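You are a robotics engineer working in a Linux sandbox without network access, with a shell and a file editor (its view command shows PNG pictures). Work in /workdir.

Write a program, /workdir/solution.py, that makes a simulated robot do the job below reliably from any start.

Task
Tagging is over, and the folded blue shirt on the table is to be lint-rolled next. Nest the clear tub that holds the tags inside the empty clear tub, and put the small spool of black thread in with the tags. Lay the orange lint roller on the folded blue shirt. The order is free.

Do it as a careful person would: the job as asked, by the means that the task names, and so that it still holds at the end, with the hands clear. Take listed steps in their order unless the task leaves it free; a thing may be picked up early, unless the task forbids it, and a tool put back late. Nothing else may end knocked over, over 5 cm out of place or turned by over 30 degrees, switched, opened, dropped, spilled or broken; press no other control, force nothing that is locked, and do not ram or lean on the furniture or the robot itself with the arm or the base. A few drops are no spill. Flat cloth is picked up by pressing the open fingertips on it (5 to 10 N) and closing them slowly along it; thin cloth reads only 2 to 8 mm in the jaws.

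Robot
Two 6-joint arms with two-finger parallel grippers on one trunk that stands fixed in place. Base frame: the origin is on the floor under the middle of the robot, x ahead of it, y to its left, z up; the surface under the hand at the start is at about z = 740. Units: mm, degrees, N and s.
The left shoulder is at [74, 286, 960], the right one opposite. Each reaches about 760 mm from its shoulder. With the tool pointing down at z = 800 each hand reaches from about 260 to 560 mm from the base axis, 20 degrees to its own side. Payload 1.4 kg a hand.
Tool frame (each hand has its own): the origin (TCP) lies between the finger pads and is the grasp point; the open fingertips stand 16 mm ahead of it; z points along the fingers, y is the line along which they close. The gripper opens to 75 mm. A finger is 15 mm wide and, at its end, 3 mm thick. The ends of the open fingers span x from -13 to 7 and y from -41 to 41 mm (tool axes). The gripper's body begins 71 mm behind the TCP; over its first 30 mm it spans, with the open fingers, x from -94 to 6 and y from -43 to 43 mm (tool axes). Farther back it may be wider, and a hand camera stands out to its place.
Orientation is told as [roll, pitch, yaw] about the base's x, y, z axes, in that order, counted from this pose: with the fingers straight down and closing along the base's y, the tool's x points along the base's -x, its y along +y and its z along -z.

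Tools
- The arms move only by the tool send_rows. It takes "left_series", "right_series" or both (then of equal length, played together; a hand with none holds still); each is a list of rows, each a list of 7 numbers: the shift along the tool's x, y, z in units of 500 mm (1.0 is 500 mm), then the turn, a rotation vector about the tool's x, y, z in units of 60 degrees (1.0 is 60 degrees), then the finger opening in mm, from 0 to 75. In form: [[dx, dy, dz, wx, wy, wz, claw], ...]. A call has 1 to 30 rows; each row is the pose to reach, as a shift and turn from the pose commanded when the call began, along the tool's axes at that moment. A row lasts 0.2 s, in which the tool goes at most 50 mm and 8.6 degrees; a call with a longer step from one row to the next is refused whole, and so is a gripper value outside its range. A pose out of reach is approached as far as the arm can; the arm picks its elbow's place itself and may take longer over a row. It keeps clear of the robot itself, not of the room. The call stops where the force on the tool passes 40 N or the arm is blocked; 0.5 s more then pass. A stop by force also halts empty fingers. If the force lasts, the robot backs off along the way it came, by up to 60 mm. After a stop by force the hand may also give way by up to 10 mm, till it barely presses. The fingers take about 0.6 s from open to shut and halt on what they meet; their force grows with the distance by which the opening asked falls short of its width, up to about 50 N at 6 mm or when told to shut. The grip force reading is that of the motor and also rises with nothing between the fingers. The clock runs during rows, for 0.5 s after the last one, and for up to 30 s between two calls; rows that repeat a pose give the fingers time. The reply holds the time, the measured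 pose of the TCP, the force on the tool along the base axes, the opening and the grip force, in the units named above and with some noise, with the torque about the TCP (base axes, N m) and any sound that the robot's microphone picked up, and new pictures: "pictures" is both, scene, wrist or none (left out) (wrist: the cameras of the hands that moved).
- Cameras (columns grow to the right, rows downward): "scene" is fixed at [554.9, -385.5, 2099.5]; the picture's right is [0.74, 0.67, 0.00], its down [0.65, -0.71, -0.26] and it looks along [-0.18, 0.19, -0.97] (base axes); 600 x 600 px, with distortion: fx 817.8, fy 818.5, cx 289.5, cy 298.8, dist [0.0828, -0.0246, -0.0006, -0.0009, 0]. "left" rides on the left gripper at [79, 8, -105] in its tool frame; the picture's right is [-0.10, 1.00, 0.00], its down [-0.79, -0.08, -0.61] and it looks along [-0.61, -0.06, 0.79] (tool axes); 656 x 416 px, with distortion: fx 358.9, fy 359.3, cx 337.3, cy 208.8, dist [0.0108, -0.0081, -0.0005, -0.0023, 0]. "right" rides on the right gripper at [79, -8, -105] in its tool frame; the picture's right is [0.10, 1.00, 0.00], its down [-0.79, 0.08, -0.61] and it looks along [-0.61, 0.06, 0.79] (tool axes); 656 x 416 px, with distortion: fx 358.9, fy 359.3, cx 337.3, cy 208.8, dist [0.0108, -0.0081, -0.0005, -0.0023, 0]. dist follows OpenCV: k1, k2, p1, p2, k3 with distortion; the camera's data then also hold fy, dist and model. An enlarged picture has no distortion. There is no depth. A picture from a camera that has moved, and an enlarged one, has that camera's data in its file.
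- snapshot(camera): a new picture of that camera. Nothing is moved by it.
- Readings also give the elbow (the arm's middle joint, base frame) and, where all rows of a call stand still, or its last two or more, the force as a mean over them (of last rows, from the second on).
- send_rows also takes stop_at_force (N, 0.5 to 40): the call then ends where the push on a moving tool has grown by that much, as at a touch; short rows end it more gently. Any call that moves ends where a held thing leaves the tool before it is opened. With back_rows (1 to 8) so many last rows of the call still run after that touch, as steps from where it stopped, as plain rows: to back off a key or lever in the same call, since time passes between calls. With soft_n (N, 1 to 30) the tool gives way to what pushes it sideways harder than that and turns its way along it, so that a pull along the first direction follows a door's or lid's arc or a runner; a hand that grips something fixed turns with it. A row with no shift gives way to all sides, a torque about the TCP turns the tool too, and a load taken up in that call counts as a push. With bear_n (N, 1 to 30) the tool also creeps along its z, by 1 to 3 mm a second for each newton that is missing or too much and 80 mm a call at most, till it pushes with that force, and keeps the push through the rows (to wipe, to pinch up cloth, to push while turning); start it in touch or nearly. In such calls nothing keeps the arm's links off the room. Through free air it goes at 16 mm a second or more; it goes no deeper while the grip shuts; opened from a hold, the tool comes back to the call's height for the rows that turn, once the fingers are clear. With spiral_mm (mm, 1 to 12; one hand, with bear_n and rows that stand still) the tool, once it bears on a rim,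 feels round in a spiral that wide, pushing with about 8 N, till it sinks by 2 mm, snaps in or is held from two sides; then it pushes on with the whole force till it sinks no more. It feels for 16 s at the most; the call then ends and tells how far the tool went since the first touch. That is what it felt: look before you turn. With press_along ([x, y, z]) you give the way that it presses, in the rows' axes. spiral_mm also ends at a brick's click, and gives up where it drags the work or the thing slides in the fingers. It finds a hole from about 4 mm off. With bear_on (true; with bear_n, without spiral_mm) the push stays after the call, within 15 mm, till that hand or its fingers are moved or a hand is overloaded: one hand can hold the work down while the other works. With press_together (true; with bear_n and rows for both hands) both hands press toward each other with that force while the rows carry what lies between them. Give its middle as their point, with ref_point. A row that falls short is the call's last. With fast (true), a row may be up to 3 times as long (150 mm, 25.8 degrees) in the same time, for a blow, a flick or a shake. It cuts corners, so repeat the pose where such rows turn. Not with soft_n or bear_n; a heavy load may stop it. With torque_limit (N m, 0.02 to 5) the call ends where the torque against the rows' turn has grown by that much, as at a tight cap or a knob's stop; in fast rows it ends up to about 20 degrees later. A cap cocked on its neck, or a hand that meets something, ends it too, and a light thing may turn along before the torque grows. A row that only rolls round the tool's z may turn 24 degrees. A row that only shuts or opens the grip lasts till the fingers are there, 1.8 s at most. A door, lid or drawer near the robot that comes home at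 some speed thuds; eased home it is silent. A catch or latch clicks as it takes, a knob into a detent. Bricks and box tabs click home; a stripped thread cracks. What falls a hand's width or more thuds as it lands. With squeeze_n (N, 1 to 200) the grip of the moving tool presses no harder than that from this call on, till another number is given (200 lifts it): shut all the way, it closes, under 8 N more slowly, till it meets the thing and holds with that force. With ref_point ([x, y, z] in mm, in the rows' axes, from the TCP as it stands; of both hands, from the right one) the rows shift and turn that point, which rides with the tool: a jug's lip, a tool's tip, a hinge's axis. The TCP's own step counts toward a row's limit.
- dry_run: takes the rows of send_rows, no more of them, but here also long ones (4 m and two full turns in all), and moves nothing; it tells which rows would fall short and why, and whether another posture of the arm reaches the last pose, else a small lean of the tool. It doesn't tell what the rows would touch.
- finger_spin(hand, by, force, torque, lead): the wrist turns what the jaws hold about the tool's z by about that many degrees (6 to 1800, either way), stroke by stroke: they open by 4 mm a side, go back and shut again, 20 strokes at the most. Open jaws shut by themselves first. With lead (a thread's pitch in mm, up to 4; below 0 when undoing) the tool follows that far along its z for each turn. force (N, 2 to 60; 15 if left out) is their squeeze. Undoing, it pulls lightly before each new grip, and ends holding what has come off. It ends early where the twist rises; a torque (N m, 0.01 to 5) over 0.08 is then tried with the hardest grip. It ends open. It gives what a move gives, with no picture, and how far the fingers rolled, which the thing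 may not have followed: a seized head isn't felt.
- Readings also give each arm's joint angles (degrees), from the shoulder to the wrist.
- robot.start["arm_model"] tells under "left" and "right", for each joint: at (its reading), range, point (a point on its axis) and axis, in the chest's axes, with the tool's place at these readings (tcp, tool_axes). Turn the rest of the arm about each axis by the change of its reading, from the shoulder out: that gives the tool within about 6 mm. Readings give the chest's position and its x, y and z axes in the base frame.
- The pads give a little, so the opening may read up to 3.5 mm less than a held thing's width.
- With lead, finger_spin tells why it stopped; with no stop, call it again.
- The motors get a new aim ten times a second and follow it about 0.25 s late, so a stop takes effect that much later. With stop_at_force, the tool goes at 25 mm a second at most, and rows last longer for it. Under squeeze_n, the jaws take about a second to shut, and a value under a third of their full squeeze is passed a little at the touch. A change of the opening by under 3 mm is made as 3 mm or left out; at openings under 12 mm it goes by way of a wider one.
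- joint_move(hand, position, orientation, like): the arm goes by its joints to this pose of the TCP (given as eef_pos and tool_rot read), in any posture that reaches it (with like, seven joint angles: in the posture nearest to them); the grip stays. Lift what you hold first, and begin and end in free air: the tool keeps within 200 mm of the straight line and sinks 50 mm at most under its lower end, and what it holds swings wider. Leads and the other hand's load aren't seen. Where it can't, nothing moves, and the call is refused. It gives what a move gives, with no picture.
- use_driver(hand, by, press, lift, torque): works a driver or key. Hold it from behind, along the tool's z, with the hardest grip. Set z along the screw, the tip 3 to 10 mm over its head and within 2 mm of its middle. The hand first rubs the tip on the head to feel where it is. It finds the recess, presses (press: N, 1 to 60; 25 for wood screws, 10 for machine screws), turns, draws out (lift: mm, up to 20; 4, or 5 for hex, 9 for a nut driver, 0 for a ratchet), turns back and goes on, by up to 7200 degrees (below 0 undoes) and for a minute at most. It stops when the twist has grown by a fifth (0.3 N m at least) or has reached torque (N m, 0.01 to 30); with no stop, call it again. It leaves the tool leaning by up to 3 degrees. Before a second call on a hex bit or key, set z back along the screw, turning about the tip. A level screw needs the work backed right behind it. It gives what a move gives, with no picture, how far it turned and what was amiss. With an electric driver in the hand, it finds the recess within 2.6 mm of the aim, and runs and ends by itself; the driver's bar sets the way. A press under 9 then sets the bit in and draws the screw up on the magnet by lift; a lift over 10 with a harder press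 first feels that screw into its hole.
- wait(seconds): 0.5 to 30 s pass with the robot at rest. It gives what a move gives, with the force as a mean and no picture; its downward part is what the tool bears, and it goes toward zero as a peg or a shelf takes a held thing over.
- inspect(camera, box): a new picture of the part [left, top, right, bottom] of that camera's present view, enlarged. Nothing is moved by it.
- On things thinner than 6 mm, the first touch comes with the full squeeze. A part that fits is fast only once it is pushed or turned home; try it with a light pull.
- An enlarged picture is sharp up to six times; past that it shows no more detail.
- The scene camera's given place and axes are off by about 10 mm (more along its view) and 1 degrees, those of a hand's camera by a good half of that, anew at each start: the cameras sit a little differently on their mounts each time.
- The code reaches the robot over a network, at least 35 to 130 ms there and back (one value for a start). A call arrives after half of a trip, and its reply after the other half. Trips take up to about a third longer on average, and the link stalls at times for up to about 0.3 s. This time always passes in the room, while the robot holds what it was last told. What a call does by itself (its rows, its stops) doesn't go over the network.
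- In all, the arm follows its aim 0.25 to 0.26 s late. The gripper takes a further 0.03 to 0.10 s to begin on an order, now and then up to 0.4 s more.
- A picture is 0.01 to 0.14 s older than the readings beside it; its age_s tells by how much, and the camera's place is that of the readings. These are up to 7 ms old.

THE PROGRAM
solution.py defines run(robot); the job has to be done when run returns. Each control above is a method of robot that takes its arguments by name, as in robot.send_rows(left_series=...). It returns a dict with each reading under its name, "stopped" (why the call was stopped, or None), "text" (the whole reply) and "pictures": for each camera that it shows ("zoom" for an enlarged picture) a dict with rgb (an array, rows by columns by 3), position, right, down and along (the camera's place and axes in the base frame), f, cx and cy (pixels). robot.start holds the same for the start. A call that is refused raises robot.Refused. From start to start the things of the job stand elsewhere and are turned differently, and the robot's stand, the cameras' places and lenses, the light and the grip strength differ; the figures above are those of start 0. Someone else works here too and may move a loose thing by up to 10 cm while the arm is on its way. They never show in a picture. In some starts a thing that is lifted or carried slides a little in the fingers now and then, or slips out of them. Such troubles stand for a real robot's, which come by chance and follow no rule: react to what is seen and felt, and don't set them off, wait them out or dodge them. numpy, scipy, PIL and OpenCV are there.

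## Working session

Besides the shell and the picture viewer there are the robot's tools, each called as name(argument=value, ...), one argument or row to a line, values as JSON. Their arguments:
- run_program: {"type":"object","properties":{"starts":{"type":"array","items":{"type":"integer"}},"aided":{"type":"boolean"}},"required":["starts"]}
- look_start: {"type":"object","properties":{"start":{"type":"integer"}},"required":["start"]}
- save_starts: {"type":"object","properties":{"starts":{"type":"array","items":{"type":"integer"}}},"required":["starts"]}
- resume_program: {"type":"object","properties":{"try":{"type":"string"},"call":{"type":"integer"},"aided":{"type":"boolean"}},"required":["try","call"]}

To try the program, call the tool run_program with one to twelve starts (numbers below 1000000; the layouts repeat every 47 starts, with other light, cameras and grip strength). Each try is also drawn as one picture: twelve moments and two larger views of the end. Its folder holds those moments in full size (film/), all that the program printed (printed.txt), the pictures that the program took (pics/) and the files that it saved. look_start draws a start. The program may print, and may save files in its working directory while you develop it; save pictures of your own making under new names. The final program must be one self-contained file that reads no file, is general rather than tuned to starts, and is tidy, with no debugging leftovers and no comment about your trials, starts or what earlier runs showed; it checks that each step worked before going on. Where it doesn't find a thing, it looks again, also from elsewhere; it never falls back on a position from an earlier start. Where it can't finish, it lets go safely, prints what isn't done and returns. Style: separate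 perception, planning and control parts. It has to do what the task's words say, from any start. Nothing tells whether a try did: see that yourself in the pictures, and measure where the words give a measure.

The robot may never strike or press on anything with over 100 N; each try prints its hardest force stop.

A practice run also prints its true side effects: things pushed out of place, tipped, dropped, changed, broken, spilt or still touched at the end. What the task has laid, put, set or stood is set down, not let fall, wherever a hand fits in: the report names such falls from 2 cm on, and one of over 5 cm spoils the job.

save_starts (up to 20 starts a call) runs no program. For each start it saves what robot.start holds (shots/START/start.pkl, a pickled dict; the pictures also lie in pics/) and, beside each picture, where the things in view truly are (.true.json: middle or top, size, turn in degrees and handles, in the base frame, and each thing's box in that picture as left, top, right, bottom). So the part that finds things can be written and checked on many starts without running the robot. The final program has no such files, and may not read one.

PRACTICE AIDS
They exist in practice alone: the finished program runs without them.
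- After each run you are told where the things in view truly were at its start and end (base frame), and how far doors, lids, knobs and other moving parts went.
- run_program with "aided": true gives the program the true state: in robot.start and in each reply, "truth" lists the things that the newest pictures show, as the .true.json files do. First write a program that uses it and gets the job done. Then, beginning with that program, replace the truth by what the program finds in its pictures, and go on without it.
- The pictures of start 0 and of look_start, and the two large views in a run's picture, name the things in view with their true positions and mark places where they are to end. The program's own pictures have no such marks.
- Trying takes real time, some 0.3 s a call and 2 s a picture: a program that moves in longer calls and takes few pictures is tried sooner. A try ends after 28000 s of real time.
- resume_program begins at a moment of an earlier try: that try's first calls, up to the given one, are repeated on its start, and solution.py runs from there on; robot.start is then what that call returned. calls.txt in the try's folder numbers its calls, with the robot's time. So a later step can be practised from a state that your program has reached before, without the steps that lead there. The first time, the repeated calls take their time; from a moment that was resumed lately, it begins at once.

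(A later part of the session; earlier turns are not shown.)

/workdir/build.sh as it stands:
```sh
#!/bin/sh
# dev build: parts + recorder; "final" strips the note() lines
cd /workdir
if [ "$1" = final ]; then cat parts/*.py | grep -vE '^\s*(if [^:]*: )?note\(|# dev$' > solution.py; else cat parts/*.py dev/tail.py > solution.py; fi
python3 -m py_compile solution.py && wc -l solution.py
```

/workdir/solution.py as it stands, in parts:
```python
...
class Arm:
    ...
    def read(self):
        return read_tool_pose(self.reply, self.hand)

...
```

```bash
cd /workdir; cat parts/00_head.py parts/10_camera.py parts/20_map.py
```

```text
"""Nest the tag tub in the empty tub, put the spool in with the tags, lay the lint roller on the shirt.

Units are mm, radians and N unless a name says otherwise. Poses are 4 x 4 matrices.
"""
import copy
import itertools
from dataclasses import dataclass

import cv2
import numpy as np
from scipy.ndimage import maximum_filter1d
from scipy.optimize import differential_evolution
from scipy.spatial.transform import Rotation

TABLE_Z = 740.0
HANDS = ("left", "right")
THINGS = ("tag tub", "empty tub", "spool", "roller", "shirt")
UP = np.array([0.0, 0.0, 1.0])
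FINGERS_DOWN = np.diag([-1.0, 1.0, -1.0])
rad = np.radians


# ======================================================================================
# Geometry
# ======================================================================================

def make_pose(rotation=np.eye(3), position=(0.0, 0.0, 0.0)):
    pose = np.eye(4)
    pose[:3, :3] = rotation
    pose[:3, 3] = position
    return pose


def turn(vector):
    return Rotation.from_rotvec(vector).as_matrix()


def turn_vector(rotation):
    return Rotation.from_matrix(rotation).as_rotvec()


def flat_pose(x, y, yaw, z=TABLE_Z):
    return make_pose(turn([0.0, 0.0, yaw]), (x, y, z))


def inverse(pose):
    return make_pose(pose[:3, :3].T, -pose[:3, :3].T @ pose[:3, 3])


def transform(pose, points):
    return np.asarray(points, float) @ pose[:3, :3].T + pose[:3, 3]


def placed(poses, points):
    """The points as carried by each of the poses."""
    poses = np.asarray(poses)
    return points @ poses[:, :3, :3].transpose(0, 2, 1) + poses[:, None, :3, 3]


def shifted(pose, shift):
    return make_pose(pose[:3, :3], pose[:3, 3] + shift)


def raised(pose, height):
    return shifted(pose, height * UP)


def drawn_back(poses, distance):
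    return poses @ make_pose(position=(0.0, 0.0, -distance))


def stepped(poses, steps):
    """Each pose after a shift and a turn about its own origin, both in base axes."""
    moved = np.array(poses, float)
    moved[..., :3, :3] = turn(steps[..., 3:]) @ moved[..., :3, :3]
    moved[..., :3, 3] += steps[..., :3]
    return moved


def step_between(start, end):
    return np.concatenate([end[:3, 3] - start[:3, 3], turn_vector(end[:3, :3] @ start[:3, :3].T)])


def angles_to(poses, pose):
    return np.arccos(np.clip((np.sum(poses[:, :3, :3] * pose[:3, :3], axis=(1, 2)) - 1) / 2, -1.0, 1.0))


def yaw_of(pose):
    return np.arctan2(pose[1, 0], pose[0, 0])


def tilt_of(pose):
    return np.arccos(np.clip(pose[2, 2], -1.0, 1.0))


def levelled(pose, z=TABLE_Z):
    return flat_pose(pose[0, 3], pose[1, 3], yaw_of(pose), z)


def gap_between(a, b):
    """Distance and angle from one pose to another."""
    return (np.linalg.norm(a[:3, 3] - b[:3, 3]),
            np.linalg.norm(turn_vector(a[:3, :3].T @ b[:3, :3])))


def is_near(a, b, distance, degrees):
    return bool(np.all(np.less(gap_between(a, b), (distance, rad(degrees)))))


def blend(a, b, share):
    rotation = a[:3, :3] @ turn(share * turn_vector(a[:3, :3].T @ b[:3, :3]))
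    return make_pose(rotation, a[:3, 3] + share * (b[:3, 3] - a[:3, 3]))


def legs(start, end, longest, widest):
    """Poses after `start` up to `end`, in even steps of at most that length and turn."""
    distance, angle = gap_between(start, end)
    count = int(np.ceil(max(distance / longest, angle / widest, 1e-3)))
    return [blend(start, end, (k + 1) / count) for k in range(count)]


def unit(vectors):
    vectors = np.asarray(vectors, float)
    return vectors / np.maximum(np.linalg.norm(vectors, axis=-1, keepdims=True), 1e-9)


def wrap(angle, period=2 * np.pi):
    return (angle + period / 2) % period - period / 2


def read_tool_pose(reply, hand):
    rotation = Rotation.from_euler("xyz", reply[hand + "_tool_rot"], degrees=True).as_matrix()
    return make_pose(rotation @ FINGERS_DOWN, reply[hand + "_eef_pos"])


# ======================================================================================
# Perception: pictures
# ======================================================================================

class View:
    """A picture with the lens and the pose of the camera that took it."""

    def __init__(self, picture):
        self.rgb = np.asarray(picture["rgb"])
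        self.height, self.width = self.rgb.shape[:2]
        self.focal = np.array([picture["f"], picture.get("fy", picture["f"])], float)
        self.centre = np.array([picture["cx"], picture["cy"]], float)
        self.dist = np.array(picture.get("dist", np.zeros(5)), float)
        axes = np.array([picture["right"], picture["down"], picture["along"]], float).T
        self.read_pose = make_pose(Rotation.from_matrix(axes).as_matrix(), picture["position"])
        self.pose = self.read_pose
        self.blocked = np.zeros((self.height, self.width), np.uint8)
        self.log_rgb = np.log(self.rgb.astype(np.float32) + 8.0)

    def pixels(self, local):
        """Pixels of points given in the camera's own axes."""
        depth = np.maximum(local[..., 2], 1e-3)
        x, y = np.clip(local[..., 0] / depth, -1.6, 1.6), np.clip(local[..., 1] / depth, -1.6, 1.6)
        k1, k2, p1, p2, k3 = self.dist
        r2 = np.minimum(x * x + y * y, 1.6)
        gain = 1 + r2 * (k1 + r2 * (k2 + r2 * k3))
        u = x * gain + 2 * p1 * x * y + p2 * (r2 + 2 * x * x)
        v = y * gain + 2 * p2 * x * y + p1 * (r2 + 2 * y * y)
        return np.stack([u, v], axis=-1) * self.focal + self.centre

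    def project(self, points, pose=None):
        return self.pixels(transform(inverse(self.pose if pose is None else pose), points))

    def rays(self, pixels):
        """Directions, in the camera's own axes, that these pixels look along."""
        pixels = np.asarray(pixels, float)
        flat = (pixels - self.centre) / self.focal
        for _ in range(6):
            local = np.concatenate([flat, np.ones_like(flat[..., :1])], axis=-1)
            flat = flat + (pixels - self.pixels(local)) / self.focal
        return np.concatenate([flat, np.ones_like(flat[..., :1])], axis=-1)

    def on_level(self, pixels, z):
        rays = self.rays(pixels) @ self.pose[:3, :3].T
        return self.pose[:3, 3] + rays * ((z - self.pose[2, 3]) / np.minimum(rays[..., 2:], -1e-3))

    def pixels_per_mm(self, points):
        return self.focal[0] / np.maximum(transform(inverse(self.pose), points)[..., 2], 1.0)

    def sees(self, pixels, border=2):
        u, v = pixels[..., 0], pixels[..., 1]
        inside = (u > border) & (v > border) & (u < self.width - 1 - border) & (v < self.height - 1 - border)
        return inside & (sample(self.blocked, pixels) == 0)

    def in_frame(self, frame):
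        """The same view, with its pose told in that frame."""
        view = copy.copy(self)
        view.pose = inverse(frame) @ self.pose
        return view

    def balanced(self, cast):
        self.log_rgb = self.log_rgb - np.asarray(cast, np.float32)
        return self

    def whiteness(self):
        """Blue over red: high on white and clear plastic, low on wood, and little changed by shade."""
        return self.log_rgb[..., 2] - self.log_rgb[..., 0]

    def lightness(self):
        return self.log_rgb[..., :2].mean(axis=2)

    def paleness(self):
        """The weakest colour channel: high only on white."""
        return self.log_rgb.min(axis=2)

    def redness(self):
        return np.ascontiguousarray(self.log_rgb[..., 0])

    def blueness(self):
        """Clear plastic raises this over any background but white."""
        return np.ascontiguousarray(self.log_rgb[..., 2])


def stitch(pictures):
    """One large view from enlarged parts of the same camera's picture."""
    parts = [View(picture) for picture in pictures]
    focal = np.mean([part.focal[0] for part in parts])
    spans = np.array([part.rays([[0, 0], [part.width - 1, part.height - 1]])[:, :2] * focal for part in parts])
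    low, high = np.floor(spans[:, 0].min(axis=0)), np.ceil(spans[:, 1].max(axis=0))
    size = tuple(int(value) for value in high - low + 1)
    total, weights = np.zeros(size[::-1] + (3,), np.float32), np.zeros(size[::-1], np.float32)
    for part in parts:
        scale = focal / part.focal[0]
        warp = np.hstack([scale * np.eye(2), (-scale * part.centre - low)[:, None]])
        inside = np.pad(np.ones((part.height - 4, part.width - 4), np.uint8), 2)
        weight = cv2.warpAffine(cv2.distanceTransform(inside, cv2.DIST_L1, 3), warp, size)
        total += weight[..., None] * cv2.warpAffine(part.rgb.astype(np.float32), warp, size, flags=cv2.INTER_CUBIC)
        weights += weight
    rgb = np.clip(total / np.maximum(weights, 1e-6)[..., None], 0, 255).astype(np.uint8)
    whole = View(dict(pictures[0], rgb=rgb, f=focal, cx=-low[0], cy=-low[1]))
    whole.blocked[weights < 0.5] = 1
    return whole


def sample(image, pixels):
    shape = pixels.shape[:-1]
    flat = np.asarray(pixels, np.float32).reshape(-1, 2)
    count = len(flat)
    flat = np.concatenate([flat, np.zeros((-count % 512 or 512, 2), np.float32)]).reshape(-1, 512, 2)
    values = cv2.remap(image, flat, None, cv2.INTER_LINEAR, borderMode=cv2.BORDER_REPLICATE)
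    return values.reshape((-1,) + image.shape[2:])[:count].reshape(shape + image.shape[2:])


def blur(image, sigma):
    return cv2.GaussianBlur(image, (0, 0), sigma) if sigma > 0.3 else image


def masked_blur(image, mask, sigma):
    weight = mask.astype(np.float32)
    return blur(image * weight, sigma) / np.maximum(blur(weight, sigma), 1e-3)


def disc(radius):
    size = 2 * int(round(radius)) + 1
    return cv2.getStructuringElement(cv2.MORPH_ELLIPSE, (size, size))


class Grid:
    """A level raster over the table: columns run along x, rows along y."""

    def __init__(self, low, high, step):
        self.low, self.step = np.asarray(low, float), step
        self.columns, self.rows = np.ceil((np.asarray(high) - self.low) / step).astype(int)

    def points(self, z):
        x, y = np.meshgrid(np.arange(self.columns), np.arange(self.rows))
        return np.stack([x * self.step + self.low[0], y * self.step + self.low[1], np.full(x.shape, z)], axis=-1)

    def cells(self, points):
        return (np.asarray(points)[..., :2] - self.low) / self.step

    def place(self, cells):
        return np.asarray(cells) * self.step + self.low

    def render(self, view, image, z):
        """The image as seen from straight above on the level z, and where the view shows that level."""
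        pixels = view.project(self.points(z))
        return sample(image, pixels), view.sees(pixels)


# ======================================================================================
# Perception: the table's grain as a map that tells where a hand camera truly is
# ======================================================================================

WOOD = np.array([5.15, 4.93, 4.47])     # the table's log colour under neutral light
WOOD_WHITENESS = -0.42                  # wood stays below this


def colour_cast(view):
    """What to take off a camera's log colours so that the table, the warmest large area in view, gets its own."""
    colours = blur(view.log_rgb, 1.0)[::3, ::3][view.blocked[::3, ::3] == 0]
    colours = colours[colours[:, 0] > 4.0]
    white = colours[:, 2] - colours[:, 0]
    usual = np.percentile(white, 15)
    for _ in range(5):
        usual = np.median(white[np.abs(white - usual) < 0.15])
    wood = colours[np.abs(white - usual) < 0.15]
    return np.median(wood[:, 0]) + np.median(wood - wood[:, :1], axis=0) - WOOD


def wood_mask(view, hidden=()):
    """Where the picture shows wood, apart from what the bodies with the points in `hidden` cover."""
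    covered = np.zeros_like(view.blocked)
    for body in hidden:
        fill_hull(view, covered, body)
    colour = blur(view.log_rgb, 1.0)
    white, green = colour[..., 2] - colour[..., 0], colour[..., 1] - colour[..., 0]
    wood = ((white < WOOD_WHITENESS) & (green < -0.02) & (green > 0.85 * white)).astype(np.uint8)
    wood = cv2.morphologyEx(wood, cv2.MORPH_CLOSE, disc(2))
    return (cv2.morphologyEx(wood, cv2.MORPH_OPEN, disc(2)) > 0) & ((view.blocked | cv2.dilate(covered, disc(5))) == 0)


def grain(lightness, mask, fine):
    """Detail of the size `fine` (in cells), freed of shade and brought to an even contrast."""
    detail = masked_blur(lightness, mask, fine) - masked_blur(lightness, mask, 3.5 * fine)
    contrast = np.sqrt(masked_blur(detail * detail, mask, 7 * fine) + 0.008 ** 2)
    return np.where(mask, detail / contrast, 0.0).astype(np.float32)


def table_flow(points, centre):
    """How points seen on the table shift with each of the six parts of a step of the camera."""
    rays = points - centre
    motion = np.zeros(points.shape[:-1] + (3, 6))
    motion[..., :3] = np.eye(3)
    for axis in range(3):
        motion[..., 3 + axis] = np.cross(np.eye(3)[axis], rays)
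    return motion[..., :2, :] - (rays[..., :2] / rays[..., 2:])[..., None] * motion[..., 2:, :]


class TableMap:
    """The bare table as the scene camera shows it, laid out flat."""

    LOW, HIGH = np.array([-150.0, -950.0]), np.array([1150.0, 1050.0])
    RANGE = 340.0

    def __init__(self, view, hidden):
        self.grid = Grid(self.LOW, self.HIGH, 1.0)
        scale = view.focal[0] / (view.pose[2, 3] - TABLE_Z)
        layers = np.dstack([blur(view.lightness(), 0.4 * scale), wood_mask(view, hidden).astype(np.float32)])
        layers, seen = self.grid.render(view, layers, TABLE_Z)
        self.lightness = np.ascontiguousarray(layers[..., 0])
        self.wood = seen & (layers[..., 1] > 0.99)

    def _window(self, low, high, step=1):
        low = np.clip(np.floor(low), self.LOW, self.HIGH - 20)
        high = np.clip(np.ceil(high), low + 20, self.HIGH)
        (x0, y0), (x1, y1) = (low - self.LOW).astype(int), (high - self.LOW).astype(int)
        return Grid(low, high, float(step)), np.s_[y0:y1:step, x0:x1:step]

    def _layer(self, low, high, step, fine):
        grid, window = self._window(low, high, step)
        full = np.s_[window[0].start:window[0].stop, window[1].start:window[1].stop]
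        wood = self.wood[full]
        lightness = masked_blur(self.lightness[full], wood, 0.5 * (step - 1))[::step, ::step]
        return grid, grain(lightness, wood[::step, ::step], fine), wood[::step, ::step]

    def _extent(self, view, usable):
        rows, columns = np.nonzero(usable[::8, ::8])
        points = view.on_level(8.0 * np.stack([columns, rows], axis=1), TABLE_Z)[:, :2]
        points = points[np.linalg.norm(points - view.pose[:2, 3], axis=1) < self.RANGE]
        return (points.min(axis=0), points.max(axis=0)) if len(points) > 100 else None

    def _seen_grain(self, view, usable, grid, fine):
        scale = view.focal[0] / (1.25 * (view.pose[2, 3] - TABLE_Z))
        layers = np.dstack([masked_blur(view.lightness(), usable, 0.45 * grid.step * scale),
                            usable.astype(np.float32)])
        layers, seen = grid.render(view, layers, TABLE_Z)
        near = np.linalg.norm(grid.points(0.0)[..., :2] - view.pose[:2, 3], axis=-1) < self.RANGE
        mask = seen & near & (layers[..., 1] > 0.99)
        return grain(layers[..., 0], mask, fine), mask

    def _coarse_steps(self, view, usable, extent, count=3):
        """The likeliest camera steps: those under which most patches of the picture agree with the map."""
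        size, reach, step = 24, 58, 2
        pad = (reach + size) * step
        grid, known, _ = self._layer(extent[0] - pad, extent[1] + pad, step, 0.7)
        seen, mask = self._seen_grain(view, usable, grid, 0.7)
        padded = np.pad(known, reach)
        centres, scores = [], []
        for row, column in itertools.product(range(0, grid.rows - size, 18), range(0, grid.columns - size, 18)):
            patch = np.s_[row:row + size, column:column + size]
            if mask[patch].mean() > 0.45:
                around = padded[row:row + size + 2 * reach, column:column + size + 2 * reach]
                scores.append(cv2.matchTemplate(around, seen[patch], cv2.TM_CCORR) / size ** 2)
                centres.append([*grid.place([column + size / 2, row + size / 2]), TABLE_Z])
        if len(centres) < 5:
            return []
        scores = [np.maximum(cv2.dilate(score, disc(1)), 0.0) ** 2 for score in scores]
        flow = table_flow(np.array(centres), view.pose[:3, 3]) / step
        common = flow.mean(axis=0)
        half, angles, found = 42, rad(np.arange(-8.0, 8.1, 2.0)), []
        for bend in itertools.product((-14.0, 0.0, 14.0), angles, angles, rad(np.arange(-9.0, 9.1, 1.5))):
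            offsets = np.rint((flow - common)[:, :, 2:] @ bend).astype(int).clip(half - reach, reach - half)
            total = sum(score[reach + dy - half:reach + dy + half + 1, reach + dx - half:reach + dx + half + 1]
                        for score, (dx, dy) in zip(scores, offsets))
            _, best, _, peak = cv2.minMaxLoc(total)
            found.append((best, np.array(peak) - half, np.array(bend)))
        steps, peaks = [], []
        for _, peak, bend in sorted(found, key=lambda item: -item[0]):
            if len(steps) < count and all(np.linalg.norm(peak - other) > 4 for other in peaks):
                peaks.append(peak)
                steps.append(np.concatenate([(peak - common[:, 2:] @ bend) * step, bend]))
        return steps

    def _align(self, view, usable, extent, stages):
        """Moves the view's pose till its grain lies on the map's; gives their agreement."""
        agreement = 0.0
        for step, fine, rounds in stages:
            grid, known, wood = self._layer(extent[0] - 40, extent[1] + 40, step, fine)
            slope = np.dstack(np.gradient(known, step)[::-1])
            inner = cv2.erode(wood.astype(np.uint8), disc(2)) > 0
            points = grid.points(TABLE_Z)
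            for _ in range(rounds):
                seen, mask = self._seen_grain(view, usable, grid, fine)
                both = inner & (cv2.erode(mask.astype(np.uint8), disc(2)) > 0)
                if both.sum() * step ** 2 < 5000:
                    return 0.0
                alike = masked_blur(seen * known, both, 10.0 / step)
                weight = np.clip(alike[both], 0.0, 1.0) + 0.1
                own_slope = np.dstack(np.gradient(seen, step)[::-1])[both]
                flow = table_flow(points[both], view.pose[:3, 3])
                ours, theirs = (np.einsum("ni,nij->nj", part, flow) for part in (own_slope, slope[both]))
                mean = (ours + theirs) / 2
                normal = (mean * weight[:, None]).T @ mean
                change = 1.4 * np.linalg.solve(normal + 1e-6 * np.diag(np.diag(normal)),
                                               (mean * weight[:, None]).T @ (seen - known)[both])
                view.pose = stepped(view.pose, change)
                agreement = float(np.corrcoef(seen[both], known[both])[0, 1])
                if np.abs(flow @ change).mean() < 0.04 * step:
                    break
        return agreement

    def locate(self, view, trusted, hidden):
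        """Sets the true pose of a hand camera's view, from its present pose as a guess; tells if that worked."""
        guess, usable = view.pose, wood_mask(view, hidden)
        extent = self._extent(view, usable)
        if extent is None:
            return False
        rough, exact = [(3, 1.0, 6), (2, 0.8, 8)], [(1, 1.0, 6)]
        tries = [(self._align(view, usable, extent, rough), view.pose)] if trusted else []
        if not tries or tries[0][0] < 0.55:
            view.pose = guess
            for step in self._coarse_steps(view, usable, extent):
                view.pose = stepped(guess, step)
                tries.append((self._align(view, usable, extent, rough), view.pose))
                if tries[-1][0] > 0.55:
                    break
        agreement, view.pose = max(tries, key=lambda item: item[0], default=(0.0, guess))
        self._align(view, usable, extent, exact)
        view.agreement = agreement  # dev
        if agreement > 0.6 or (agreement > 0.4 and trusted and is_near(view.pose, guess, 8.0, 1.5)):
            return True
        view.pose = guess
        return False
```

```bash
cd /workdir; ./build.sh final; cat > dev/lint.py <<'E'
import ast,re,collections,builtins
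src=open('/workdir/solution.py').read(); tree=ast.parse(src)
names=collections.Counter()
for n in ast.walk(tree):
    if isinstance(n,ast.Name) and isinstance(n.ctx,ast.Load): names[n.id]+=1
    if isinstance(n,ast.Attribute) and isinstance(n.ctx,ast.Load): names[n.attr]+=1
for n in ast.walk(tree):
    if isinstance(n,(ast.FunctionDef,ast.ClassDef)) and not names[n.name] and not n.name.startswith('__'): print('unused def',n.name,n.lineno)
    if isinstance(n,ast.Name) and isinstance(n.ctx,ast.Store) and not names[n.id] and n.id!='_': print('unused name',n.id,n.lineno)
    if isinstance(n,ast.Attribute) and isinstance(n.ctx,ast.Store) and not names[n.attr]: print('unused attr',n.attr,n.lineno)
    if isinstance(n,ast.alias) and not names[(n.asname or n.name)]: print('unused import',n.name)
    if isinstance(n,ast.FunctionDef):
        loads={m.id for m in ast.walk(n) if isinstance(m,ast.Name) and isinstance(m.ctx,ast.Load)}
        for a in n.args.args:
            if a.arg not in loads and a.arg not in('self','_'): print('unused arg',n.name,a.arg,n.lineno)
        for m in ast.walk(n):
            if isinstance(m,ast.Name) and isinstance(m.ctx,ast.Store) and m.id not in loads and m.id!='_': print('unused local',n.name,m.id,m.lineno)
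for i,l in enumerate(src.split('\n'),1):
    if len(l)>120: print(i,len(l),l)
E
python3 dev/lint.py
```

```text
2527 solution.py
unused arg _measure_load view 2221
767 133     UNDERSIDE = np.vstack([rounded_outline(*ring, 110)[0] for ring in (*np.linspace(BASE, LEDGE_IN, 6), LEDGE_OUT, FLANGE_OUT)]) - UP
854 124                                    (sample(image, pixels) / 0.7, whiteness, whiteness * sights[index][0] / (layers + 0.01)))
860 123         """Fits two tubs at once: one on the table near `lower`, and one with tags that rests at any slant near a guess."""
926 123         return [flat_pose(*place) for place in match_shape(layers, kernels, grid, 115, rad(np.arange(0, 180, 4.0)), 5, 60)]
1025 121         return [Fit(fit.pose, fit.share + 0.4 * (Spool.colour_share(view, fit.pose) - 0.6), fit.in_view) for fit in fits]
1071 125         return min(Roller.handle_evidence(view, pose), Roller.outline_evidence(view, pose, Roller.FORK[3:], 9.0, 0.3)) > 0.22
1091 125             fit.pose = max((fit.pose, fit.pose @ flat_pose(0, 0, np.pi, 0)), key=lambda at: Roller.handle_evidence(view, at))
1160 126         blue = cv2.morphologyEx((seen & ~covered & (white > 0.11) & (green < 0.24)).astype(np.uint8), cv2.MORPH_OPEN, disc(2))
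1192 121     return max((fit for fit in fits if fit.share > least and fit.in_view > 0.3), key=lambda fit: fit.share, default=None)
1278 122     """The seen pose without its shift along the line of sight, which a small error in the camera's height makes large."""
1336 127         view = stitch([self._enlarged(corner) for corner in itertools.product(np.linspace(0.0, 1.0 - self.PART, 3), repeat=2)])
1439 122         return outward, shoulder, elbow, elbow + self.forearm * (np.cos(lift + bend) * outward - np.sin(lift + bend) * UP)
1518 124         slopes = np.concatenate([self._slopes(hand, reads) for hand, (reads, _) in self.seen.items()]) / self.NOISE[:, None]
1521 133             errors = np.concatenate([seen - self._shortfalls(hand, reads) for hand, (reads, seen) in self.seen.items()]) / self.NOISE
1522 123             self.values = np.linalg.solve(np.einsum("n,nij,nik->jk", weights, slopes, slopes) + np.diag(self.spread ** -2),
1523 127                                           np.einsum("n,nij,ni->j", weights, slopes, errors) + self.expected / self.spread ** 2)
1549 121         margins = np.minimum(arm.margin(self.read_poses(hand, poses, 1)), arm.margin(inverse(self.base()) @ poses) + 2.0)
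1999 125         return path[:1] + [blend(a, b, (k + 1) / count) for a, b, count in zip(path, path[1:], counts) for k in range(count)]
2465 122             if is_bare(pose[:3, 3] + lattice((120, 20), (120, 20), (0, 1))).mean() > 0.25 and attempt(arm.swing_to, pose):
2491 127                 arm.place(View(self.robot.start["pictures"][hand]), self.robot.start, self.scene.table, bodies_of(self.layout))
```

```bash
cd /workdir; cat parts/35_layout.py
```

```text
# ======================================================================================
# Perception: the layout, a dict from each thing's name to its pose (for the shirt, its outline)
# ======================================================================================

WORK_AREA = Grid([30.0, -820.0], [980.0, 780.0], 2.0)
BODIES = {"tag tub": Tub.body(), "empty tub": Tub.body(), "spool": Spool.body(), "roller": Roller.body()}


def bodies_of(layout):
    return [transform(pose, BODIES[name]) for name, pose in layout.items() if name in BODIES]


def grid_around(pose, half):
    return Grid(pose[:2, 3] - half, pose[:2, 3] + half, 2.0)


def best_fit(fits, least):
    return max((fit for fit in fits if fit.share > least and fit.in_view > 0.3), key=lambda fit: fit.share, default=None)


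def find_level_tubs(view, grid):
    """The tubs that stand level, singly or nested, and how well the picture bears out the one with the tags."""
    found, fits, share = {}, [], 0.0
    for pose in Tub.places(view, grid):
        single = Tub.fit(view, pose, 20.0)
        if Tub.dark_share(view, single.pose) < 0.08:
            fits.append((single, {"empty tub": single.pose}))
        else:
            nest = Tub.match(view, pose, 20.0, (0.0, Tub.NESTED_RISE))
            fits += [(single, {"tag tub": single.pose}),
                     (nest, {"empty tub": nest.pose, "tag tub": raised(nest.pose, Tub.NESTED_RISE)})]
    note("tubs", [(list(tubs), fit.pose[:2, 3], fit.share, fit.in_view) for fit, tubs in fits if fit.share > 0.7])
    fits = [(fit, tubs) for fit, tubs in fits if fit.share > max(0.8, 1.0 - 0.3 * fit.in_view) and fit.in_view > 0.35]
    nest_bonus = 0.04 * (grid is WORK_AREA and all("tag tub" in tubs for _, tubs in fits))
    for fit, tubs in sorted(fits, key=lambda item: -item[0].share - nest_bonus * len(item[1])):
        if all(gap_between(fit.pose, pose)[0] > 110.0 for pose in found.values()) and not set(tubs) & set(found):
            found.update(tubs)
            share = fit.share if "tag tub" in tubs else share
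    return found, share


def find_tubs(view, grid, before):
    """Both tubs. Unless they plainly stand apart, a tag tub that lies askew is looked for as well."""
    found, share = find_level_tubs(view, grid)
    likely, nested = {**before, **found}, len(found) == 2 and tubs_are_nested(found)
    if not {"tag tub", "empty tub"} <= set(likely) or (len(found) == 2 and share > 0.85 and not nested):
        return found
    guesses = [levelled(likely["tag tub"])]
    if not nested:
        guesses += [pose for pose in Tub.places(view, grid) if Tub.dark_share(view, pose) > 0.08]
    upper, lower = Tub.fit_pair(view, guesses, likely["empty tub"], 38.0)
    note("pair", upper.pose[:3, 3], np.degrees(tilt_of(upper.pose)), upper.share, upper.in_view, lower.pose[:2, 3], lower.share, lower.in_view)
    if nested and (upper.share < share + 0.07 or upper.pose[2, 3] < TABLE_Z + Tub.NESTED_RISE + 6.0):
        return found
    if upper.share > max(share + 0.04, 0.78) and upper.in_view > 0.35 and Tub.dark_share(view, upper.pose) > 0.08:
        found["tag tub"] = upper.pose
        if lower.share > 0.75:
            found["empty tub"] = lower.pose
    return found


def is_inside(spool, tub):
    x, y, _ = transform(inverse(tub), spool[:3, 3])
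    return rounded_distance(x, y, *Tub.FLANGE_IN[:3]) < -6.0


def seen_through(view, tub, spool):
    """The spool's pose; if the view shows it within the tub's outline, moved along the line of sight onto the tags."""
    eye, place = transform(inverse(tub), [view.pose[:3, 3], spool[:3, 3]])
    share = (Tub.TAGS_Z + Spool.RADIUS - place[2]) / (eye[2] - place[2])
    on_tags = shifted(spool, share * (view.pose[:3, 3] - spool[:3, 3]))
    return on_tags if is_inside(on_tags, tub) else spool


def find_spool(view, grid, tub):
    """On the table, or on the tags in the tub."""
    fits = Spool.search(view, grid)
    if tub is not None:
        floor = tub @ flat_pose(0.0, 0.0, 0.0, Tub.TAGS_Z - TABLE_Z)
        inside = [Fit(floor @ fit.pose, fit.share, fit.in_view)
                  for fit in Spool.search(view.in_frame(floor), grid_around(np.eye(4), 120.0))]
        fits = [Fit(seen_through(view, tub, fit.pose), fit.share - 0.05, fit.in_view) for fit in fits]
        fits += [fit for fit in inside if is_inside(fit.pose, tub)]
    note("spool", [(fit.pose[:3, 3], Spool.stands(fit.pose), fit.share) for fit in sorted(fits, key=lambda fit: -fit.share)[:3]])
    fit = best_fit(fits, 0.66)
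    return {"spool": fit.pose} if fit else {}


def find_roller(view, grid):
    fit = best_fit([fit for fit in Roller.search(view, grid) if Roller.handle_evidence(view, fit.pose) > 0.13], 0.62)
    note("roller", fit and (fit.pose[:2, 3], fit.share, Roller.handle_evidence(view, fit.pose)))
    return {"roller": fit.pose} if fit else {}


def find_things(view, grid, names, before):
    """Those of the named things that the view shows within the grid; `before` is the layout as last known."""
    found = find_tubs(view, grid, before) if {"tag tub", "empty tub"} & set(names) else {}
    if "spool" in names:
        found.update(find_spool(view, grid, {**before, **found}.get("tag tub")))
    if "roller" in names:
        found.update(find_roller(view, grid))
    if "shirt" in names:
        found["shirt"] = Shirt.search(view, grid, found.get("roller"))
    return {name: pose for name, pose in found.items() if pose is not None}


def across_sight(view, name, known, seen):
    """The seen pose without its shift along the line of sight, which a small error in the camera's height makes large."""
    points = transform(seen, BODIES[name])
    shown = view.sees(view.project(points))
    sight = unit(np.average(points, axis=0, weights=shown + 0.01) - view.pose[:3, 3])
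    note("sight", np.degrees(np.arcsin(-sight[2])), (seen - known)[:3, 3] @ sight * sight)
    return shifted(seen, (known - seen)[:3, 3] @ sight * sight * [1.0, 1.0, 0.0])


def confirm(view, name, layout):
    """The thing's exact pose if a hand's view shows it about where the layout has it, else None."""
    pose, (kind, least) = layout[name], {"spool": (Spool, 0.55), "roller": (Roller, 0.55)}.get(name, (Tub, 0.8))
    if name == "tag tub" and Tub.is_askew(pose) and "empty tub" in layout:
        fit = Tub.fit_pair(view, [pose], layout["empty tub"], 9.0)[0]
    else:
        fit = kind.fit(view, pose, 12.0)
    note("confirm", name, (inverse(pose) @ fit.pose)[:3, 3], np.degrees(gap_between(pose, fit.pose)[1]), fit.share, fit.in_view)
    if kind is not Roller:
        least -= 0.12 * is_near(fit.pose, pose, 4.0, 2.0)
        return across_sight(view, name, pose, fit.pose) if fit.share > least and fit.in_view > 0.2 else None
    note("handle", Roller.handle_evidence(view, pose))
    if fit.share > least and fit.in_view > 0.6:
        return shifted(pose, fit.pose[:3, 3] - pose[:3, 3])
    return pose if Roller.frame_shows(view, pose) else None


def tubs_are_nested(layout):
    x, y, z = transform(inverse(layout["empty tub"]), layout["tag tub"][:3, 3])
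    return np.hypot(x, y) < 8.0 and z < Tub.NESTED_RISE + 5.0 and tilt_of(layout["tag tub"]) < rad(5)


def spool_is_with_tags(layout):
    return is_inside(layout["spool"], layout["tag tub"])


def roller_is_on_shirt(layout):
    return layout["shirt"].depth_of(transform(layout["roller"], Roller.FEET)).min() > 5.0


class SceneCamera:
    """The fixed camera. Its first survey sets the map that all poses refer to."""

    PART = 0.35

    def __init__(self, robot):
        self.robot, self.lens = robot, View(robot.start["pictures"]["scene"])
        self.size = np.array([self.lens.width, self.lens.height])
        self.view = self.cast = self.table = self.base = None

    def _enlarged(self, corner):
        """A part of the picture; its upper left corner is given in shares of the whole."""
        corner = np.clip(corner, 0.0, 1.0 - self.PART)
        box = np.rint([corner * self.size, (corner + self.PART) * self.size]).astype(int)
        return self.robot.inspect(camera="scene", box=box.ravel().tolist())["pictures"]["zoom"]

    def glance(self, pose):
        """An enlarged view of what lies round this pose."""
        view = View(self._enlarged(self.lens.project(pose[:3, 3], self.view.pose) / self.size - self.PART / 2))
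        view.pose = self.view.pose
        return view.balanced(self.cast)

    def survey(self, before):
        view = stitch([self._enlarged(corner) for corner in itertools.product(np.linspace(0.0, 1.0 - self.PART, 3), repeat=2)])
        if self.view is None:
            self.cast = colour_cast(view)
            heights = (Tub.seeming_height(view, pose) for pose in Tub.places(view.balanced(self.cast), WORK_AREA))
            heights = list(itertools.islice(filter(None, heights), 2)) or [TABLE_Z]
            view.pose = raised(view.pose, TABLE_Z - np.mean(heights))
            self.base = Platform.search(view)
        else:
            view.balanced(self.cast).pose = self.view.pose
        layout = find_things(view, WORK_AREA, THINGS, before)
        self.view, self.table = view, TableMap(view, bodies_of(layout))
        return layout

    def bare_table(self, room, lifted=np.zeros((0, 3))):
        """A test of which points lie over bare table, with that much room, once the body `lifted` is gone."""
        bare = wood_mask(self.view).astype(np.uint8)
        gone = np.zeros_like(bare)
        fill_hull(self.view, gone, lifted)
        bare, seen = WORK_AREA.render(self.view, bare | cv2.dilate(gone, disc(6)), TABLE_Z)
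        bare = cv2.morphologyEx(bare * seen, cv2.MORPH_CLOSE, disc(2))
        bare = cv2.erode(bare, disc(room / WORK_AREA.step), borderValue=0)
        return lambda points: sample(bare, WORK_AREA.cells(points)) > 0
```

```bash
cd /workdir; sed -n 1,215p parts/30_things.py
```

```text
# ======================================================================================
# Perception: the things of the job
# ======================================================================================

def cylinder_edges(radius, low, high, eye, spacing, pale_inside=True, rims="outline"):
    """The outline of a cylinder about z as seen from `eye`, or its side lines with the rims that face the eye."""
    sign = 1.0 if pale_inside else -1.0
    bearing, spread = np.arctan2(eye[1], eye[0]), np.arccos(min(radius / max(np.hypot(*eye[:2]), 1e-6), 1.0))
    parts = []
    for angle in (bearing - spread, bearing + spread) if spread > 0 and high - low > 2 * spacing else ():
        outward = np.array([np.cos(angle), np.sin(angle), 0.0])
        parts.append(line_edges(radius * outward + np.outer([low + 1, high - 1], UP), -sign * outward, spacing))
    angles = np.linspace(0, 2 * np.pi, int(2 * np.pi * radius / spacing), endpoint=False)
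    outward = np.stack([np.cos(angles), np.sin(angles), 0 * angles], axis=1)
    side_shows = np.abs(wrap(angles - bearing)) < spread
    for z, facing in ((low, -1.0), (high, 1.0)):
        cap_shows = facing * (eye[2] - z) > 0
        keep = {"outline": side_shows != cap_shows, "facing": side_shows, "none": side_shows & False}[rims]
        inward = np.where(side_shows[:, None], -facing * UP, -outward)
        parts.append(Edges((radius * outward + z * UP)[keep], np.cross(UP, outward)[keep], sign * inward[keep]))
    return Edges.join(parts)


def eye_in(pose, view):
    return transform(inverse(pose), view.pose[:3, 3])


def match_shape(layers, kernels, grid, half_size, yaws, count, spacing):
    """The places and turns at which kernels, given as functions of (x, y), best match the rendered layers."""
    cells = int(half_size / grid.step)
    x, y = np.meshgrid(*[np.arange(-cells, cells + 1) * grid.step] * 2)
    best, best_yaw = np.full(layers[0].shape, -np.inf, np.float32), np.zeros(layers[0].shape)
    for yaw in yaws:
        along, across = x * np.cos(yaw) + y * np.sin(yaw), y * np.cos(yaw) - x * np.sin(yaw)
        score = sum(cv2.filter2D(layer, -1, kernel(along, across).astype(np.float32), borderType=cv2.BORDER_CONSTANT)
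                    for layer, kernel in zip(layers, kernels))
        best_yaw[score > best] = yaw
        best = np.maximum(best, score)
    found = []
    for _ in range(count):
        _, score, _, cell = cv2.minMaxLoc(best)
        found.append((*grid.place(cell), best_yaw[cell[::-1]]))
        cv2.circle(best, cell, int(spacing / grid.step), -1e9, -1)
    return found


def contrast(bright, dark):
    return bright / bright.sum() - dark / dark.sum()


def rounded_distance(x, y, half_x, half_y, radius):
    dx, dy = np.abs(x) - half_x + radius, np.abs(y) - half_y + radius
    return np.hypot(np.maximum(dx, 0), np.maximum(dy, 0)) + np.minimum(np.maximum(dx, dy), 0) - radius


def level_layer(view, image, grid, z, low, high):
    """The image on the level z, scaled so that `low` to `high` becomes 0 to 1."""
    scale = view.focal[0] / (view.pose[2, 3] - z)
    layer, seen = grid.render(view, blur(image, 0.35 * grid.step * scale), z)
    return (np.clip((layer - low) / (high - low), 0.0, 1.0) * seen).astype(np.float32)


def settle(view, image, shape, pose, shifts, turns, blur_mm, cap):
    """The pose near the given one whose edges the image bears out best."""
    edges = shape(pose)
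    skip = max(1, len(edges.points) // 110)
    poses = poses_around(pose, shifts, turns)
    blur_px = max(1.0, blur_mm * float(view.pixels_per_mm(pose[:3, 3])))
    return poses[np.argmax(edge_evidence(view, image, edges.part(np.s_[::skip]), poses, blur_px, cap))]


def changes(values, usable, lag):
    """The change along the last axis over `lag` samples, where both are usable."""
    return (values[..., lag:] - values[..., :-lag]) * (usable[..., lag:] & usable[..., :-lag])


def level_shifts(half, step):
    return lattice((half, step), (half, step), (0, 1))


def yaw_turns(half_degrees, step_degrees):
    return rad(lattice((0, 1), (0, 1), (half_degrees, step_degrees)))


class Tub:
    """Origin under the middle of the base; x across, y along the tub. Rings: half x, half y, corner radius, z."""

    FLANGE_OUT, FLANGE_IN = (62.5, 89.5, 30.9, 51.0), (58.1, 85.2, 26.2, 49.5)
    LEDGE_OUT, LEDGE_IN = (59.7, 86.8, 28.2, 36.6), (54.1, 81.2, 22.3, 35.0)
    BASE = (45.5, 72.5, 14.0, 1.0)
    HEIGHT, NESTED_RISE, TAGS_Z = 51.0, 16.0, 8.0
    PROFILE = (0.0, 0.5, 4.0, 5.5, 9.0, 17.5), (0.0, 51.0, 51.0, 36.0, 35.0, 1.5)      # way in from the rim, height
    UNDERSIDE = np.vstack([rounded_outline(*ring, 110)[0] for ring in (*np.linspace(BASE, LEDGE_IN, 6), LEDGE_OUT, FLANGE_OUT)]) - UP
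    EDGES = Edges.join([ring_edges(ring, 71, pale_inside) for ring, pale_inside in
                        ((FLANGE_OUT, True), (FLANGE_IN, False), (LEDGE_OUT, True), (LEDGE_IN, False))])

    @staticmethod
    def shape(_):
        return Tub.EDGES

    @staticmethod
    def sight(eye, points):
        """For rays from the eye through the points: the layers of plastic on each, and whether it may meet the tags."""
        slope_x, slope_y = ((points[..., axis] - eye[..., axis]) / (points[..., 2] - eye[..., 2]) for axis in (0, 1))

        def inside(ring, z):
            x, y = eye[..., 0] + slope_x * (z - eye[..., 2]), eye[..., 1] + slope_y * (z - eye[..., 2])
            return 0.5 - 0.5 * np.tanh(rounded_distance(x, y, *ring[:3]) / 1.1)

        rings = (Tub.FLANGE_OUT, Tub.FLANGE_IN, Tub.LEDGE_OUT, Tub.LEDGE_IN, Tub.BASE)
        flange, mouth, ledge, throat, base = (inside(ring, ring[3]) for ring in rings)
        layers = flange - mouth + ledge - throat + 0.3 * np.maximum(np.maximum(mouth, throat), base)
        return layers, np.maximum(base, inside(Tub.BASE, 24.0)) > 0.15

    @staticmethod
    def cuts(count):
        """Rows of points across the rim, from inside to outside."""
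        rim, outward = rounded_outline(*Tub.FLANGE_OUT, count)
        return rim[:, None] + np.arange(-24.0, 20.1, 1.2)[:, None] * outward[:, None]

    @staticmethod
    def rim_agreement(view, image, poses, cuts, sights, lag):
        """How each cut across the rim of a tub at each pose bears out the sights along it, and whether it counts.

        What is compared is the change of whiteness over `lag` samples; a cut counts if it shows against the wood.
        """
        layers, tags = zip(*sights)
        pixels = view.project(placed(poses, cuts.reshape(-1, 3))).reshape(len(poses), *cuts.shape[:2], 2)
        usable, whiteness = view.sees(pixels) & (sum(tags) == 0), sample(image, pixels)
        seen, expected = (changes(values, usable, lag) for values in (whiteness, 1 - 0.5 ** sum(layers)))
        power = np.sum(expected ** 2, axis=-1)
        agreement = np.sum(seen * expected, axis=-1) / np.sqrt((np.sum(seen ** 2, axis=-1) + 0.02) * (power + 0.01))
        return agreement, (power > 0.3) & (whiteness[..., -1] < WOOD_WHITENESS)

    @staticmethod
    def best_match(poses, agreement, counts):
        best = np.argmax(np.sum(np.maximum(agreement, 0.0) ** 2, axis=1))
        return Fit(poses[best], agreement[best, counts[best]].sum() / max(counts[best].sum(), 12), counts[best].mean())

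    @staticmethod
    def match(view, pose, span, rises=(0.0,)):
        """The level pose near the given one at which tubs, stacked at these rises, best explain the picture."""
        image, cuts, fit = blur(view.whiteness(), 0.7), Tub.cuts(48), Fit(pose)
        for shifts, turns, lag in ((level_shifts(span, 2.5), yaw_turns(2, 2), 4),
                                   (level_shifts(3.0, 1.0), yaw_turns(3, 1), 3),
                                   (level_shifts(1.0, 0.5), yaw_turns(0.5, 0.5), 3)):
            poses, eye = poses_around(fit.pose, shifts, turns), eye_in(fit.pose, view)
            sights = [Tub.sight(eye - rise * UP, cuts - rise * UP) for rise in rises]
            fit = Tub.best_match(poses, *Tub.rim_agreement(view, image, poses, cuts, sights, lag))
        return fit

    @staticmethod
    def rested(uppers, lowers):
        """Each upper tub, raised or sunk till it just touches the table or the lower tub."""
        x, y, z = np.moveaxis(placed(np.linalg.inv(lowers) @ uppers, Tub.UNDERSIDE), -1, 0)
        tops = np.interp(-rounded_distance(x, y, *Tub.FLANGE_OUT[:3]), *Tub.PROFILE)
        poses = uppers.copy()
        poses[:, 2, 3] += (tops - z).max(axis=1)
        return poses

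    @staticmethod
    def pair_sights(view, uppers, lowers, cuts):
        """For the upper and then the lower tubs: their poses, and the sights of both along their cuts."""
        for poses in (uppers, lowers):
            upper, (layers, _) = (
                Tub.sight(placed(frames, view.pose[None, :3, 3])[:, None].astype(np.float32),
                          placed(frames @ poses, cuts.reshape(-1, 3)).reshape(-1, *cuts.shape).astype(np.float32))
                for frames in np.linalg.inv([uppers, lowers]))
            yield poses, (upper, (layers, False))

    @staticmethod
    def pair_misfit(view, image, uppers, lowers):
        """How badly pairs of tubs explain the whiteness; each tub is credited only with its own part of it."""
        cuts, total = Tub.cuts(24), 0.0
        for index, (poses, sights) in enumerate(Tub.pair_sights(view, uppers, lowers, cuts)):
            pixels = view.project(placed(poses, cuts.reshape(-1, 3))).reshape(len(poses), *cuts.shape[:2], 2)
            usable, layers = view.sees(pixels) & ~sights[0][1], sights[0][0] + sights[1][0]
            whiteness = 1 - 0.5 ** layers
            seen, expected, own = (changes(values, usable, 4) for values in
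                                   (sample(image, pixels) / 0.7, whiteness, whiteness * sights[index][0] / (layers + 0.01)))
            total += np.sum(own * (expected - 2 * np.clip(seen, -0.7, 0.7)), axis=2).mean(axis=1)
        return total

    @staticmethod
    def fit_pair(view, guesses, lower, span):
        """Fits two tubs at once: one on the table near `lower`, and one with tags that rests at any slant near a guess."""
        image, rim = blur(view.whiteness(), 0.7), flat_pose(0.0, 0.0, 0.0, Tub.HEIGHT)

        def pairs(steps, guess):
            uppers, lowers = (stepped(np.tile(pose @ rim, (steps.shape[1], 1, 1)), step.T) @ inverse(rim)
                              for pose, step in ((guess, steps[:6]), (lower, ON_TABLE @ steps[6:])))
            uppers = Tub.rested(uppers, lowers)
            uppers[:, 2, 3] += steps[2]
            return uppers, lowers

        def search(guess, seed):
            found = differential_evolution(lambda steps: Tub.pair_misfit(view, image, *pairs(steps, guess)),
                                           np.stack([-spans, spans], axis=1), strategy="randtobest1bin", maxiter=200,
                                           tol=0.003, mutation=(0.4, 0.9), recombination=0.9, seed=seed, polish=False,
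                                           updating="deferred", vectorized=True)
            return found.fun, pairs(found.x[:, None], guess)

        spans = np.array([span, span, 4.0, *rad([0.8, 0.8, 0.6]) * span, 0.45 * span, 0.45 * span, rad(0.3) * span])
        best = min((search(guess, seed) for guess in guesses for seed in range(2)), key=lambda found: found[0])[1]
        return [Tub.best_match(poses, *Tub.rim_agreement(view, image, poses, Tub.cuts(48), sights, 3))
                for poses, sights in Tub.pair_sights(view, *best, Tub.cuts(48))]

    @staticmethod
    def is_askew(pose):
        return tilt_of(pose) > rad(0.1)

    @staticmethod
    def fit_held(view, pose, tool):
        """Fits a tub that hangs in the fingers, where it may have swung about the pinch and slid a little."""
```

```bash
cd /workdir; sed -n '/^class Shirt/,$p' parts/30_things.py; grep -n -B12 -A1 "Spool.colour_share(view, fit.pose) - 0.6" parts/30_things.py; sed -n '/^class Calibration/,$p' parts/40_kin.py; grep -n -B8 "return outward, shoulder, elbow" parts/40_kin.py
```

```text
class Shirt:
    outline: np.ndarray

    TOP = TABLE_Z + 4.0

    def depth_of(self, points):
        """How far inside the outline each point lies."""
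        outline = self.outline.astype(np.float32)
        return np.array([cv2.pointPolygonTest(outline, (float(x), float(y)), True) for x, y in points[:, :2]])

    def middle(self):
        moments = cv2.moments(self.outline.astype(np.float32))
        return np.array([moments["m10"], moments["m01"]]) / moments["m00"]

    @staticmethod
    def search(view, grid, roller):
        """The large blue patch with dark trim that has the most table round it; the roller may lie across it."""
        cover = np.zeros_like(view.blocked)
        if roller is not None:
            fill_hull(view, cover, transform(roller, Roller.body()))
        layers, seen = grid.render(view, np.dstack([blur(view.log_rgb, 1.5), wood_mask(view), cover]), Shirt.TOP)
        white, green = layers[..., 2] - layers[..., 0], layers[..., 1] - layers[..., 0]
        covered = layers[..., 4] > 0.5
        blue = cv2.morphologyEx((seen & ~covered & (white > 0.11) & (green < 0.24)).astype(np.uint8), cv2.MORPH_OPEN, disc(2))
        count, labels = cv2.connectedComponents(cv2.morphologyEx(blue | covered, cv2.MORPH_CLOSE, disc(14 / grid.step)))
        best, best_wood = None, 0.3
        for cells in filter(len, (np.argwhere((labels == label) & (blue > 0)) for label in range(1, count))):
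            hull = cv2.convexHull(cells[:, ::-1].astype(np.int32))
            if not 25000 < cv2.contourArea(hull) * grid.step ** 2 < 80000:
                continue
            patch = cv2.fillConvexPoly(np.zeros_like(blue), hull, 1)
            around = cv2.dilate(patch, disc(16 / grid.step)) > patch
            wood = float(np.mean(layers[..., 3][around & seen] > 0.5))
            if wood > best_wood and np.mean(white[patch > 0] > 0.38) > 0.03:
                best, best_wood = Shirt(grid.place(hull[:, 0])), wood
        return best
341-            return contrast((np.abs(x) < 17) & (np.abs(y) < 10), rounded_distance(x, y, 28, 22, 6) < 0)
342-
343-        def flanges(x, y):
344-            return contrast((np.abs(np.abs(x) - 21) < 3) & (np.abs(y) < 12), rounded_distance(x, y, 30, 22, 6) < 0)
345-
346-        pale = level_layer(view, view.paleness(), grid, TABLE_Z + 2 * Spool.HALF, 4.0, 5.3)
347-        poses = [Spool.standing(x, y) for x, y, _ in match_shape([pale], [top], grid, 22, [0.0], 8, 25)]
348-        layers = [level_layer(view, image, grid, TABLE_Z + Spool.RADIUS, *span)
349-                  for image, span in ((view.redness(), (4.7, 4.0)), (view.paleness(), (4.5, 5.2)))]
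350-        places = match_shape(layers, [thread, flanges], grid, 38, rad(np.arange(0, 180, 15.0)), 6, 30)
351-        poses += [Spool.lying(*place) for place in places]
352-        fits = [Spool.fit(view, pose, 6.0) for pose in poses]
353:        return [Fit(fit.pose, fit.share + 0.4 * (Spool.colour_share(view, fit.pose) - 0.6), fit.in_view) for fit in fits]
354-
class Calibration:
    """How the tool's true pose on the table map differs from its reading.

    The difference is a small shift, turn and scale of the map and, for each arm, an offset of each joint, an offset of
    the tool on the wrist, and the sag of the hinges. The arm's errors turn the tool everywhere, but leave its place
    as read at one pose in the middle of its work. All are learnt from the located pictures; one that disagrees with
    the rest counts little.
    """

    MIDDLE, ARM_MIDDLE = np.array([450.0, 0.0, TABLE_Z]), np.array([380.0, 0.0, TABLE_Z + 20.0])
    NOISE = np.concatenate([[1.0] * 3, rad([0.18] * 3)])
    MAP_SPREAD = np.concatenate([[30.0, 30.0, 1.6], rad([0.6, 0.6, 1.0]), [0.003]])
    ARM_SPREAD = np.concatenate([rad([0.5, 0.8, 0.5, 3.0, 1.4, 2.4]), [1.2, 1.2, 3.3], rad([0.4] * 3),
                                 rad([0.15, 0.05, 0.4]) / 100])

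    def __init__(self, kinematics):
        self.kinematics = kinematics
        self.spread = np.concatenate([self.MAP_SPREAD, self.ARM_SPREAD, self.ARM_SPREAD])
        self.expected = self.values = np.zeros(len(self.spread))
        self.seen, self.seen_base = {}, None
        self.at_middle = {hand: arm.jacobians(tool_pose(np.append(arm.base, 0.0) + self.ARM_MIDDLE)[None])[0]
                          for hand, arm in kinematics.items()}

    def anchor(self, base):
        """Takes in where the robot's base frame is seen to be on the map."""
        self.seen_base = base
        self.expected[:6] = step_between(make_pose(position=self.MIDDLE), base @ make_pose(position=self.MIDDLE))
        self.spread[[0, 1, 5]] = 2.0, 3.0, rad(0.2)

    def _slopes(self, hand, reads):
        slopes, arms = np.zeros((len(reads), 6, len(self.spread))), reads[:, :3, 3] - self.MIDDLE
        slopes[:, :, :6] = np.eye(6)
        slopes[:, :3, 3:6] = np.cross(arms[:, None], np.eye(3))
        slopes[:, :3, 6] = arms
        own = slopes[:, :, len(self.MAP_SPREAD) + len(self.ARM_SPREAD) * HANDS.index(hand):]
        own[:, :, :6] = jacobians = self.kinematics[hand].jacobians(reads)
        own[:, :3, :6] -= self.at_middle[hand][:3]
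        own[:, :3, 6:9] = own[:, 3:, 9:12] = reads[:, :3, :3]
        own[:, :, 12:15] = jacobians[:, :, 1:4] * own[:, 2:3, 1:4]
        return slopes

    def lengthenings(self, hand, reads):
        """By how much the arm has to be longer than it reads, for the tool's place to be true in the middle."""
        first = len(self.MAP_SPREAD) + len(self.ARM_SPREAD) * HANDS.index(hand)
        return -unit(self.kinematics[hand].stretch(reads)[0]) @ self.at_middle[hand][:3] @ self.values[first:first + 6]

    def _shortfalls(self, hand, reads):
        """The part of the error that isn't linear: an arm near full stretch comes out shorter than it is meant to."""
        spans, levers = self.kinematics[hand].stretch(reads)
        wanted = self.lengthenings(hand, reads)
        turns = self.kinematics[hand].elbow_turns(reads, wanted)
        shifts = unit(spans) * (turns * levers - wanted)[:, None] - spans * turns[:, None] ** 2 / 8
        return np.hstack([shifts, 0 * shifts])

    def learn(self, hand, reads, trues):
        """Takes in all poses that this hand's tool has been seen at, with their readings."""
        self.seen[hand] = reads, np.array([step_between(*pair) for pair in zip(reads, trues)])
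        slopes = np.concatenate([self._slopes(hand, reads) for hand, (reads, _) in self.seen.items()]) / self.NOISE[:, None]
        weights = np.ones(len(slopes))
        for _ in range(8):
            errors = np.concatenate([seen - self._shortfalls(hand, reads) for hand, (reads, seen) in self.seen.items()]) / self.NOISE
            self.values = np.linalg.solve(np.einsum("n,nij,nik->jk", weights, slopes, slopes) + np.diag(self.spread ** -2),
                                          np.einsum("n,nij,ni->j", weights, slopes, errors) + self.expected / self.spread ** 2)
            weights = 1 / (1 + np.mean((errors - slopes @ self.values) ** 2, axis=1) / 3)

    def true_pose(self, hand, read):
        return stepped(read, (self._slopes(hand, read[None]) @ self.values + self._shortfalls(hand, read[None]))[0])

    def read_poses(self, hand, trues, rounds=3):
        trues = np.asarray(trues).reshape(-1, 4, 4)
        reads = inverse(self.base()) @ trues
        for _ in range(rounds):
            reads = stepped(trues, -self._slopes(hand, reads) @ self.values)
            places = reads[:, :3, 3].copy()
            for _ in range(rounds + 1):
                reads[:, :3, 3] = places - self._shortfalls(hand, reads)[:, :3]
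        return reads

    def base(self):
        """The robot's base frame on the map."""
        if self.seen_base is not None:
            return self.seen_base
        rotation = turn(self.values[3:6])
        return make_pose(rotation, self.values[:3] + self.MIDDLE - rotation @ self.MIDDLE)

    def margin(self, hand, poses):
        """The arm's room to its limits, as read and in truth, at true poses of the tool in an array of any shape."""
        arm = self.kinematics[hand]
        margins = np.minimum(arm.margin(self.read_poses(hand, poses, 1)), arm.margin(inverse(self.base()) @ poses) + 2.0)
        return margins.reshape(np.shape(poses)[:-2])
74-        return np.insert(np.degrees(self.solve(pose)[0][0]), 2, 0.0).tolist()
75-
76-    def _hinges(self, poses):
77-        """At each pose: the arm's outward direction, and the places of its three parallel hinges."""
78-        swivel, lift, bend = self._angles(poses)[0].T[:3, :, None]
79-        outward = np.hstack([np.cos(swivel), np.sin(swivel), 0 * swivel])
80-        shoulder = np.append(self.base, self.shoulder[1]) + self.shoulder[0] * outward
81-        elbow = shoulder + self.upper_arm * (np.cos(lift) * outward - np.sin(lift) * UP)
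82:        return outward, shoulder, elbow, elbow + self.forearm * (np.cos(lift + bend) * outward - np.sin(lift + bend) * UP)
```

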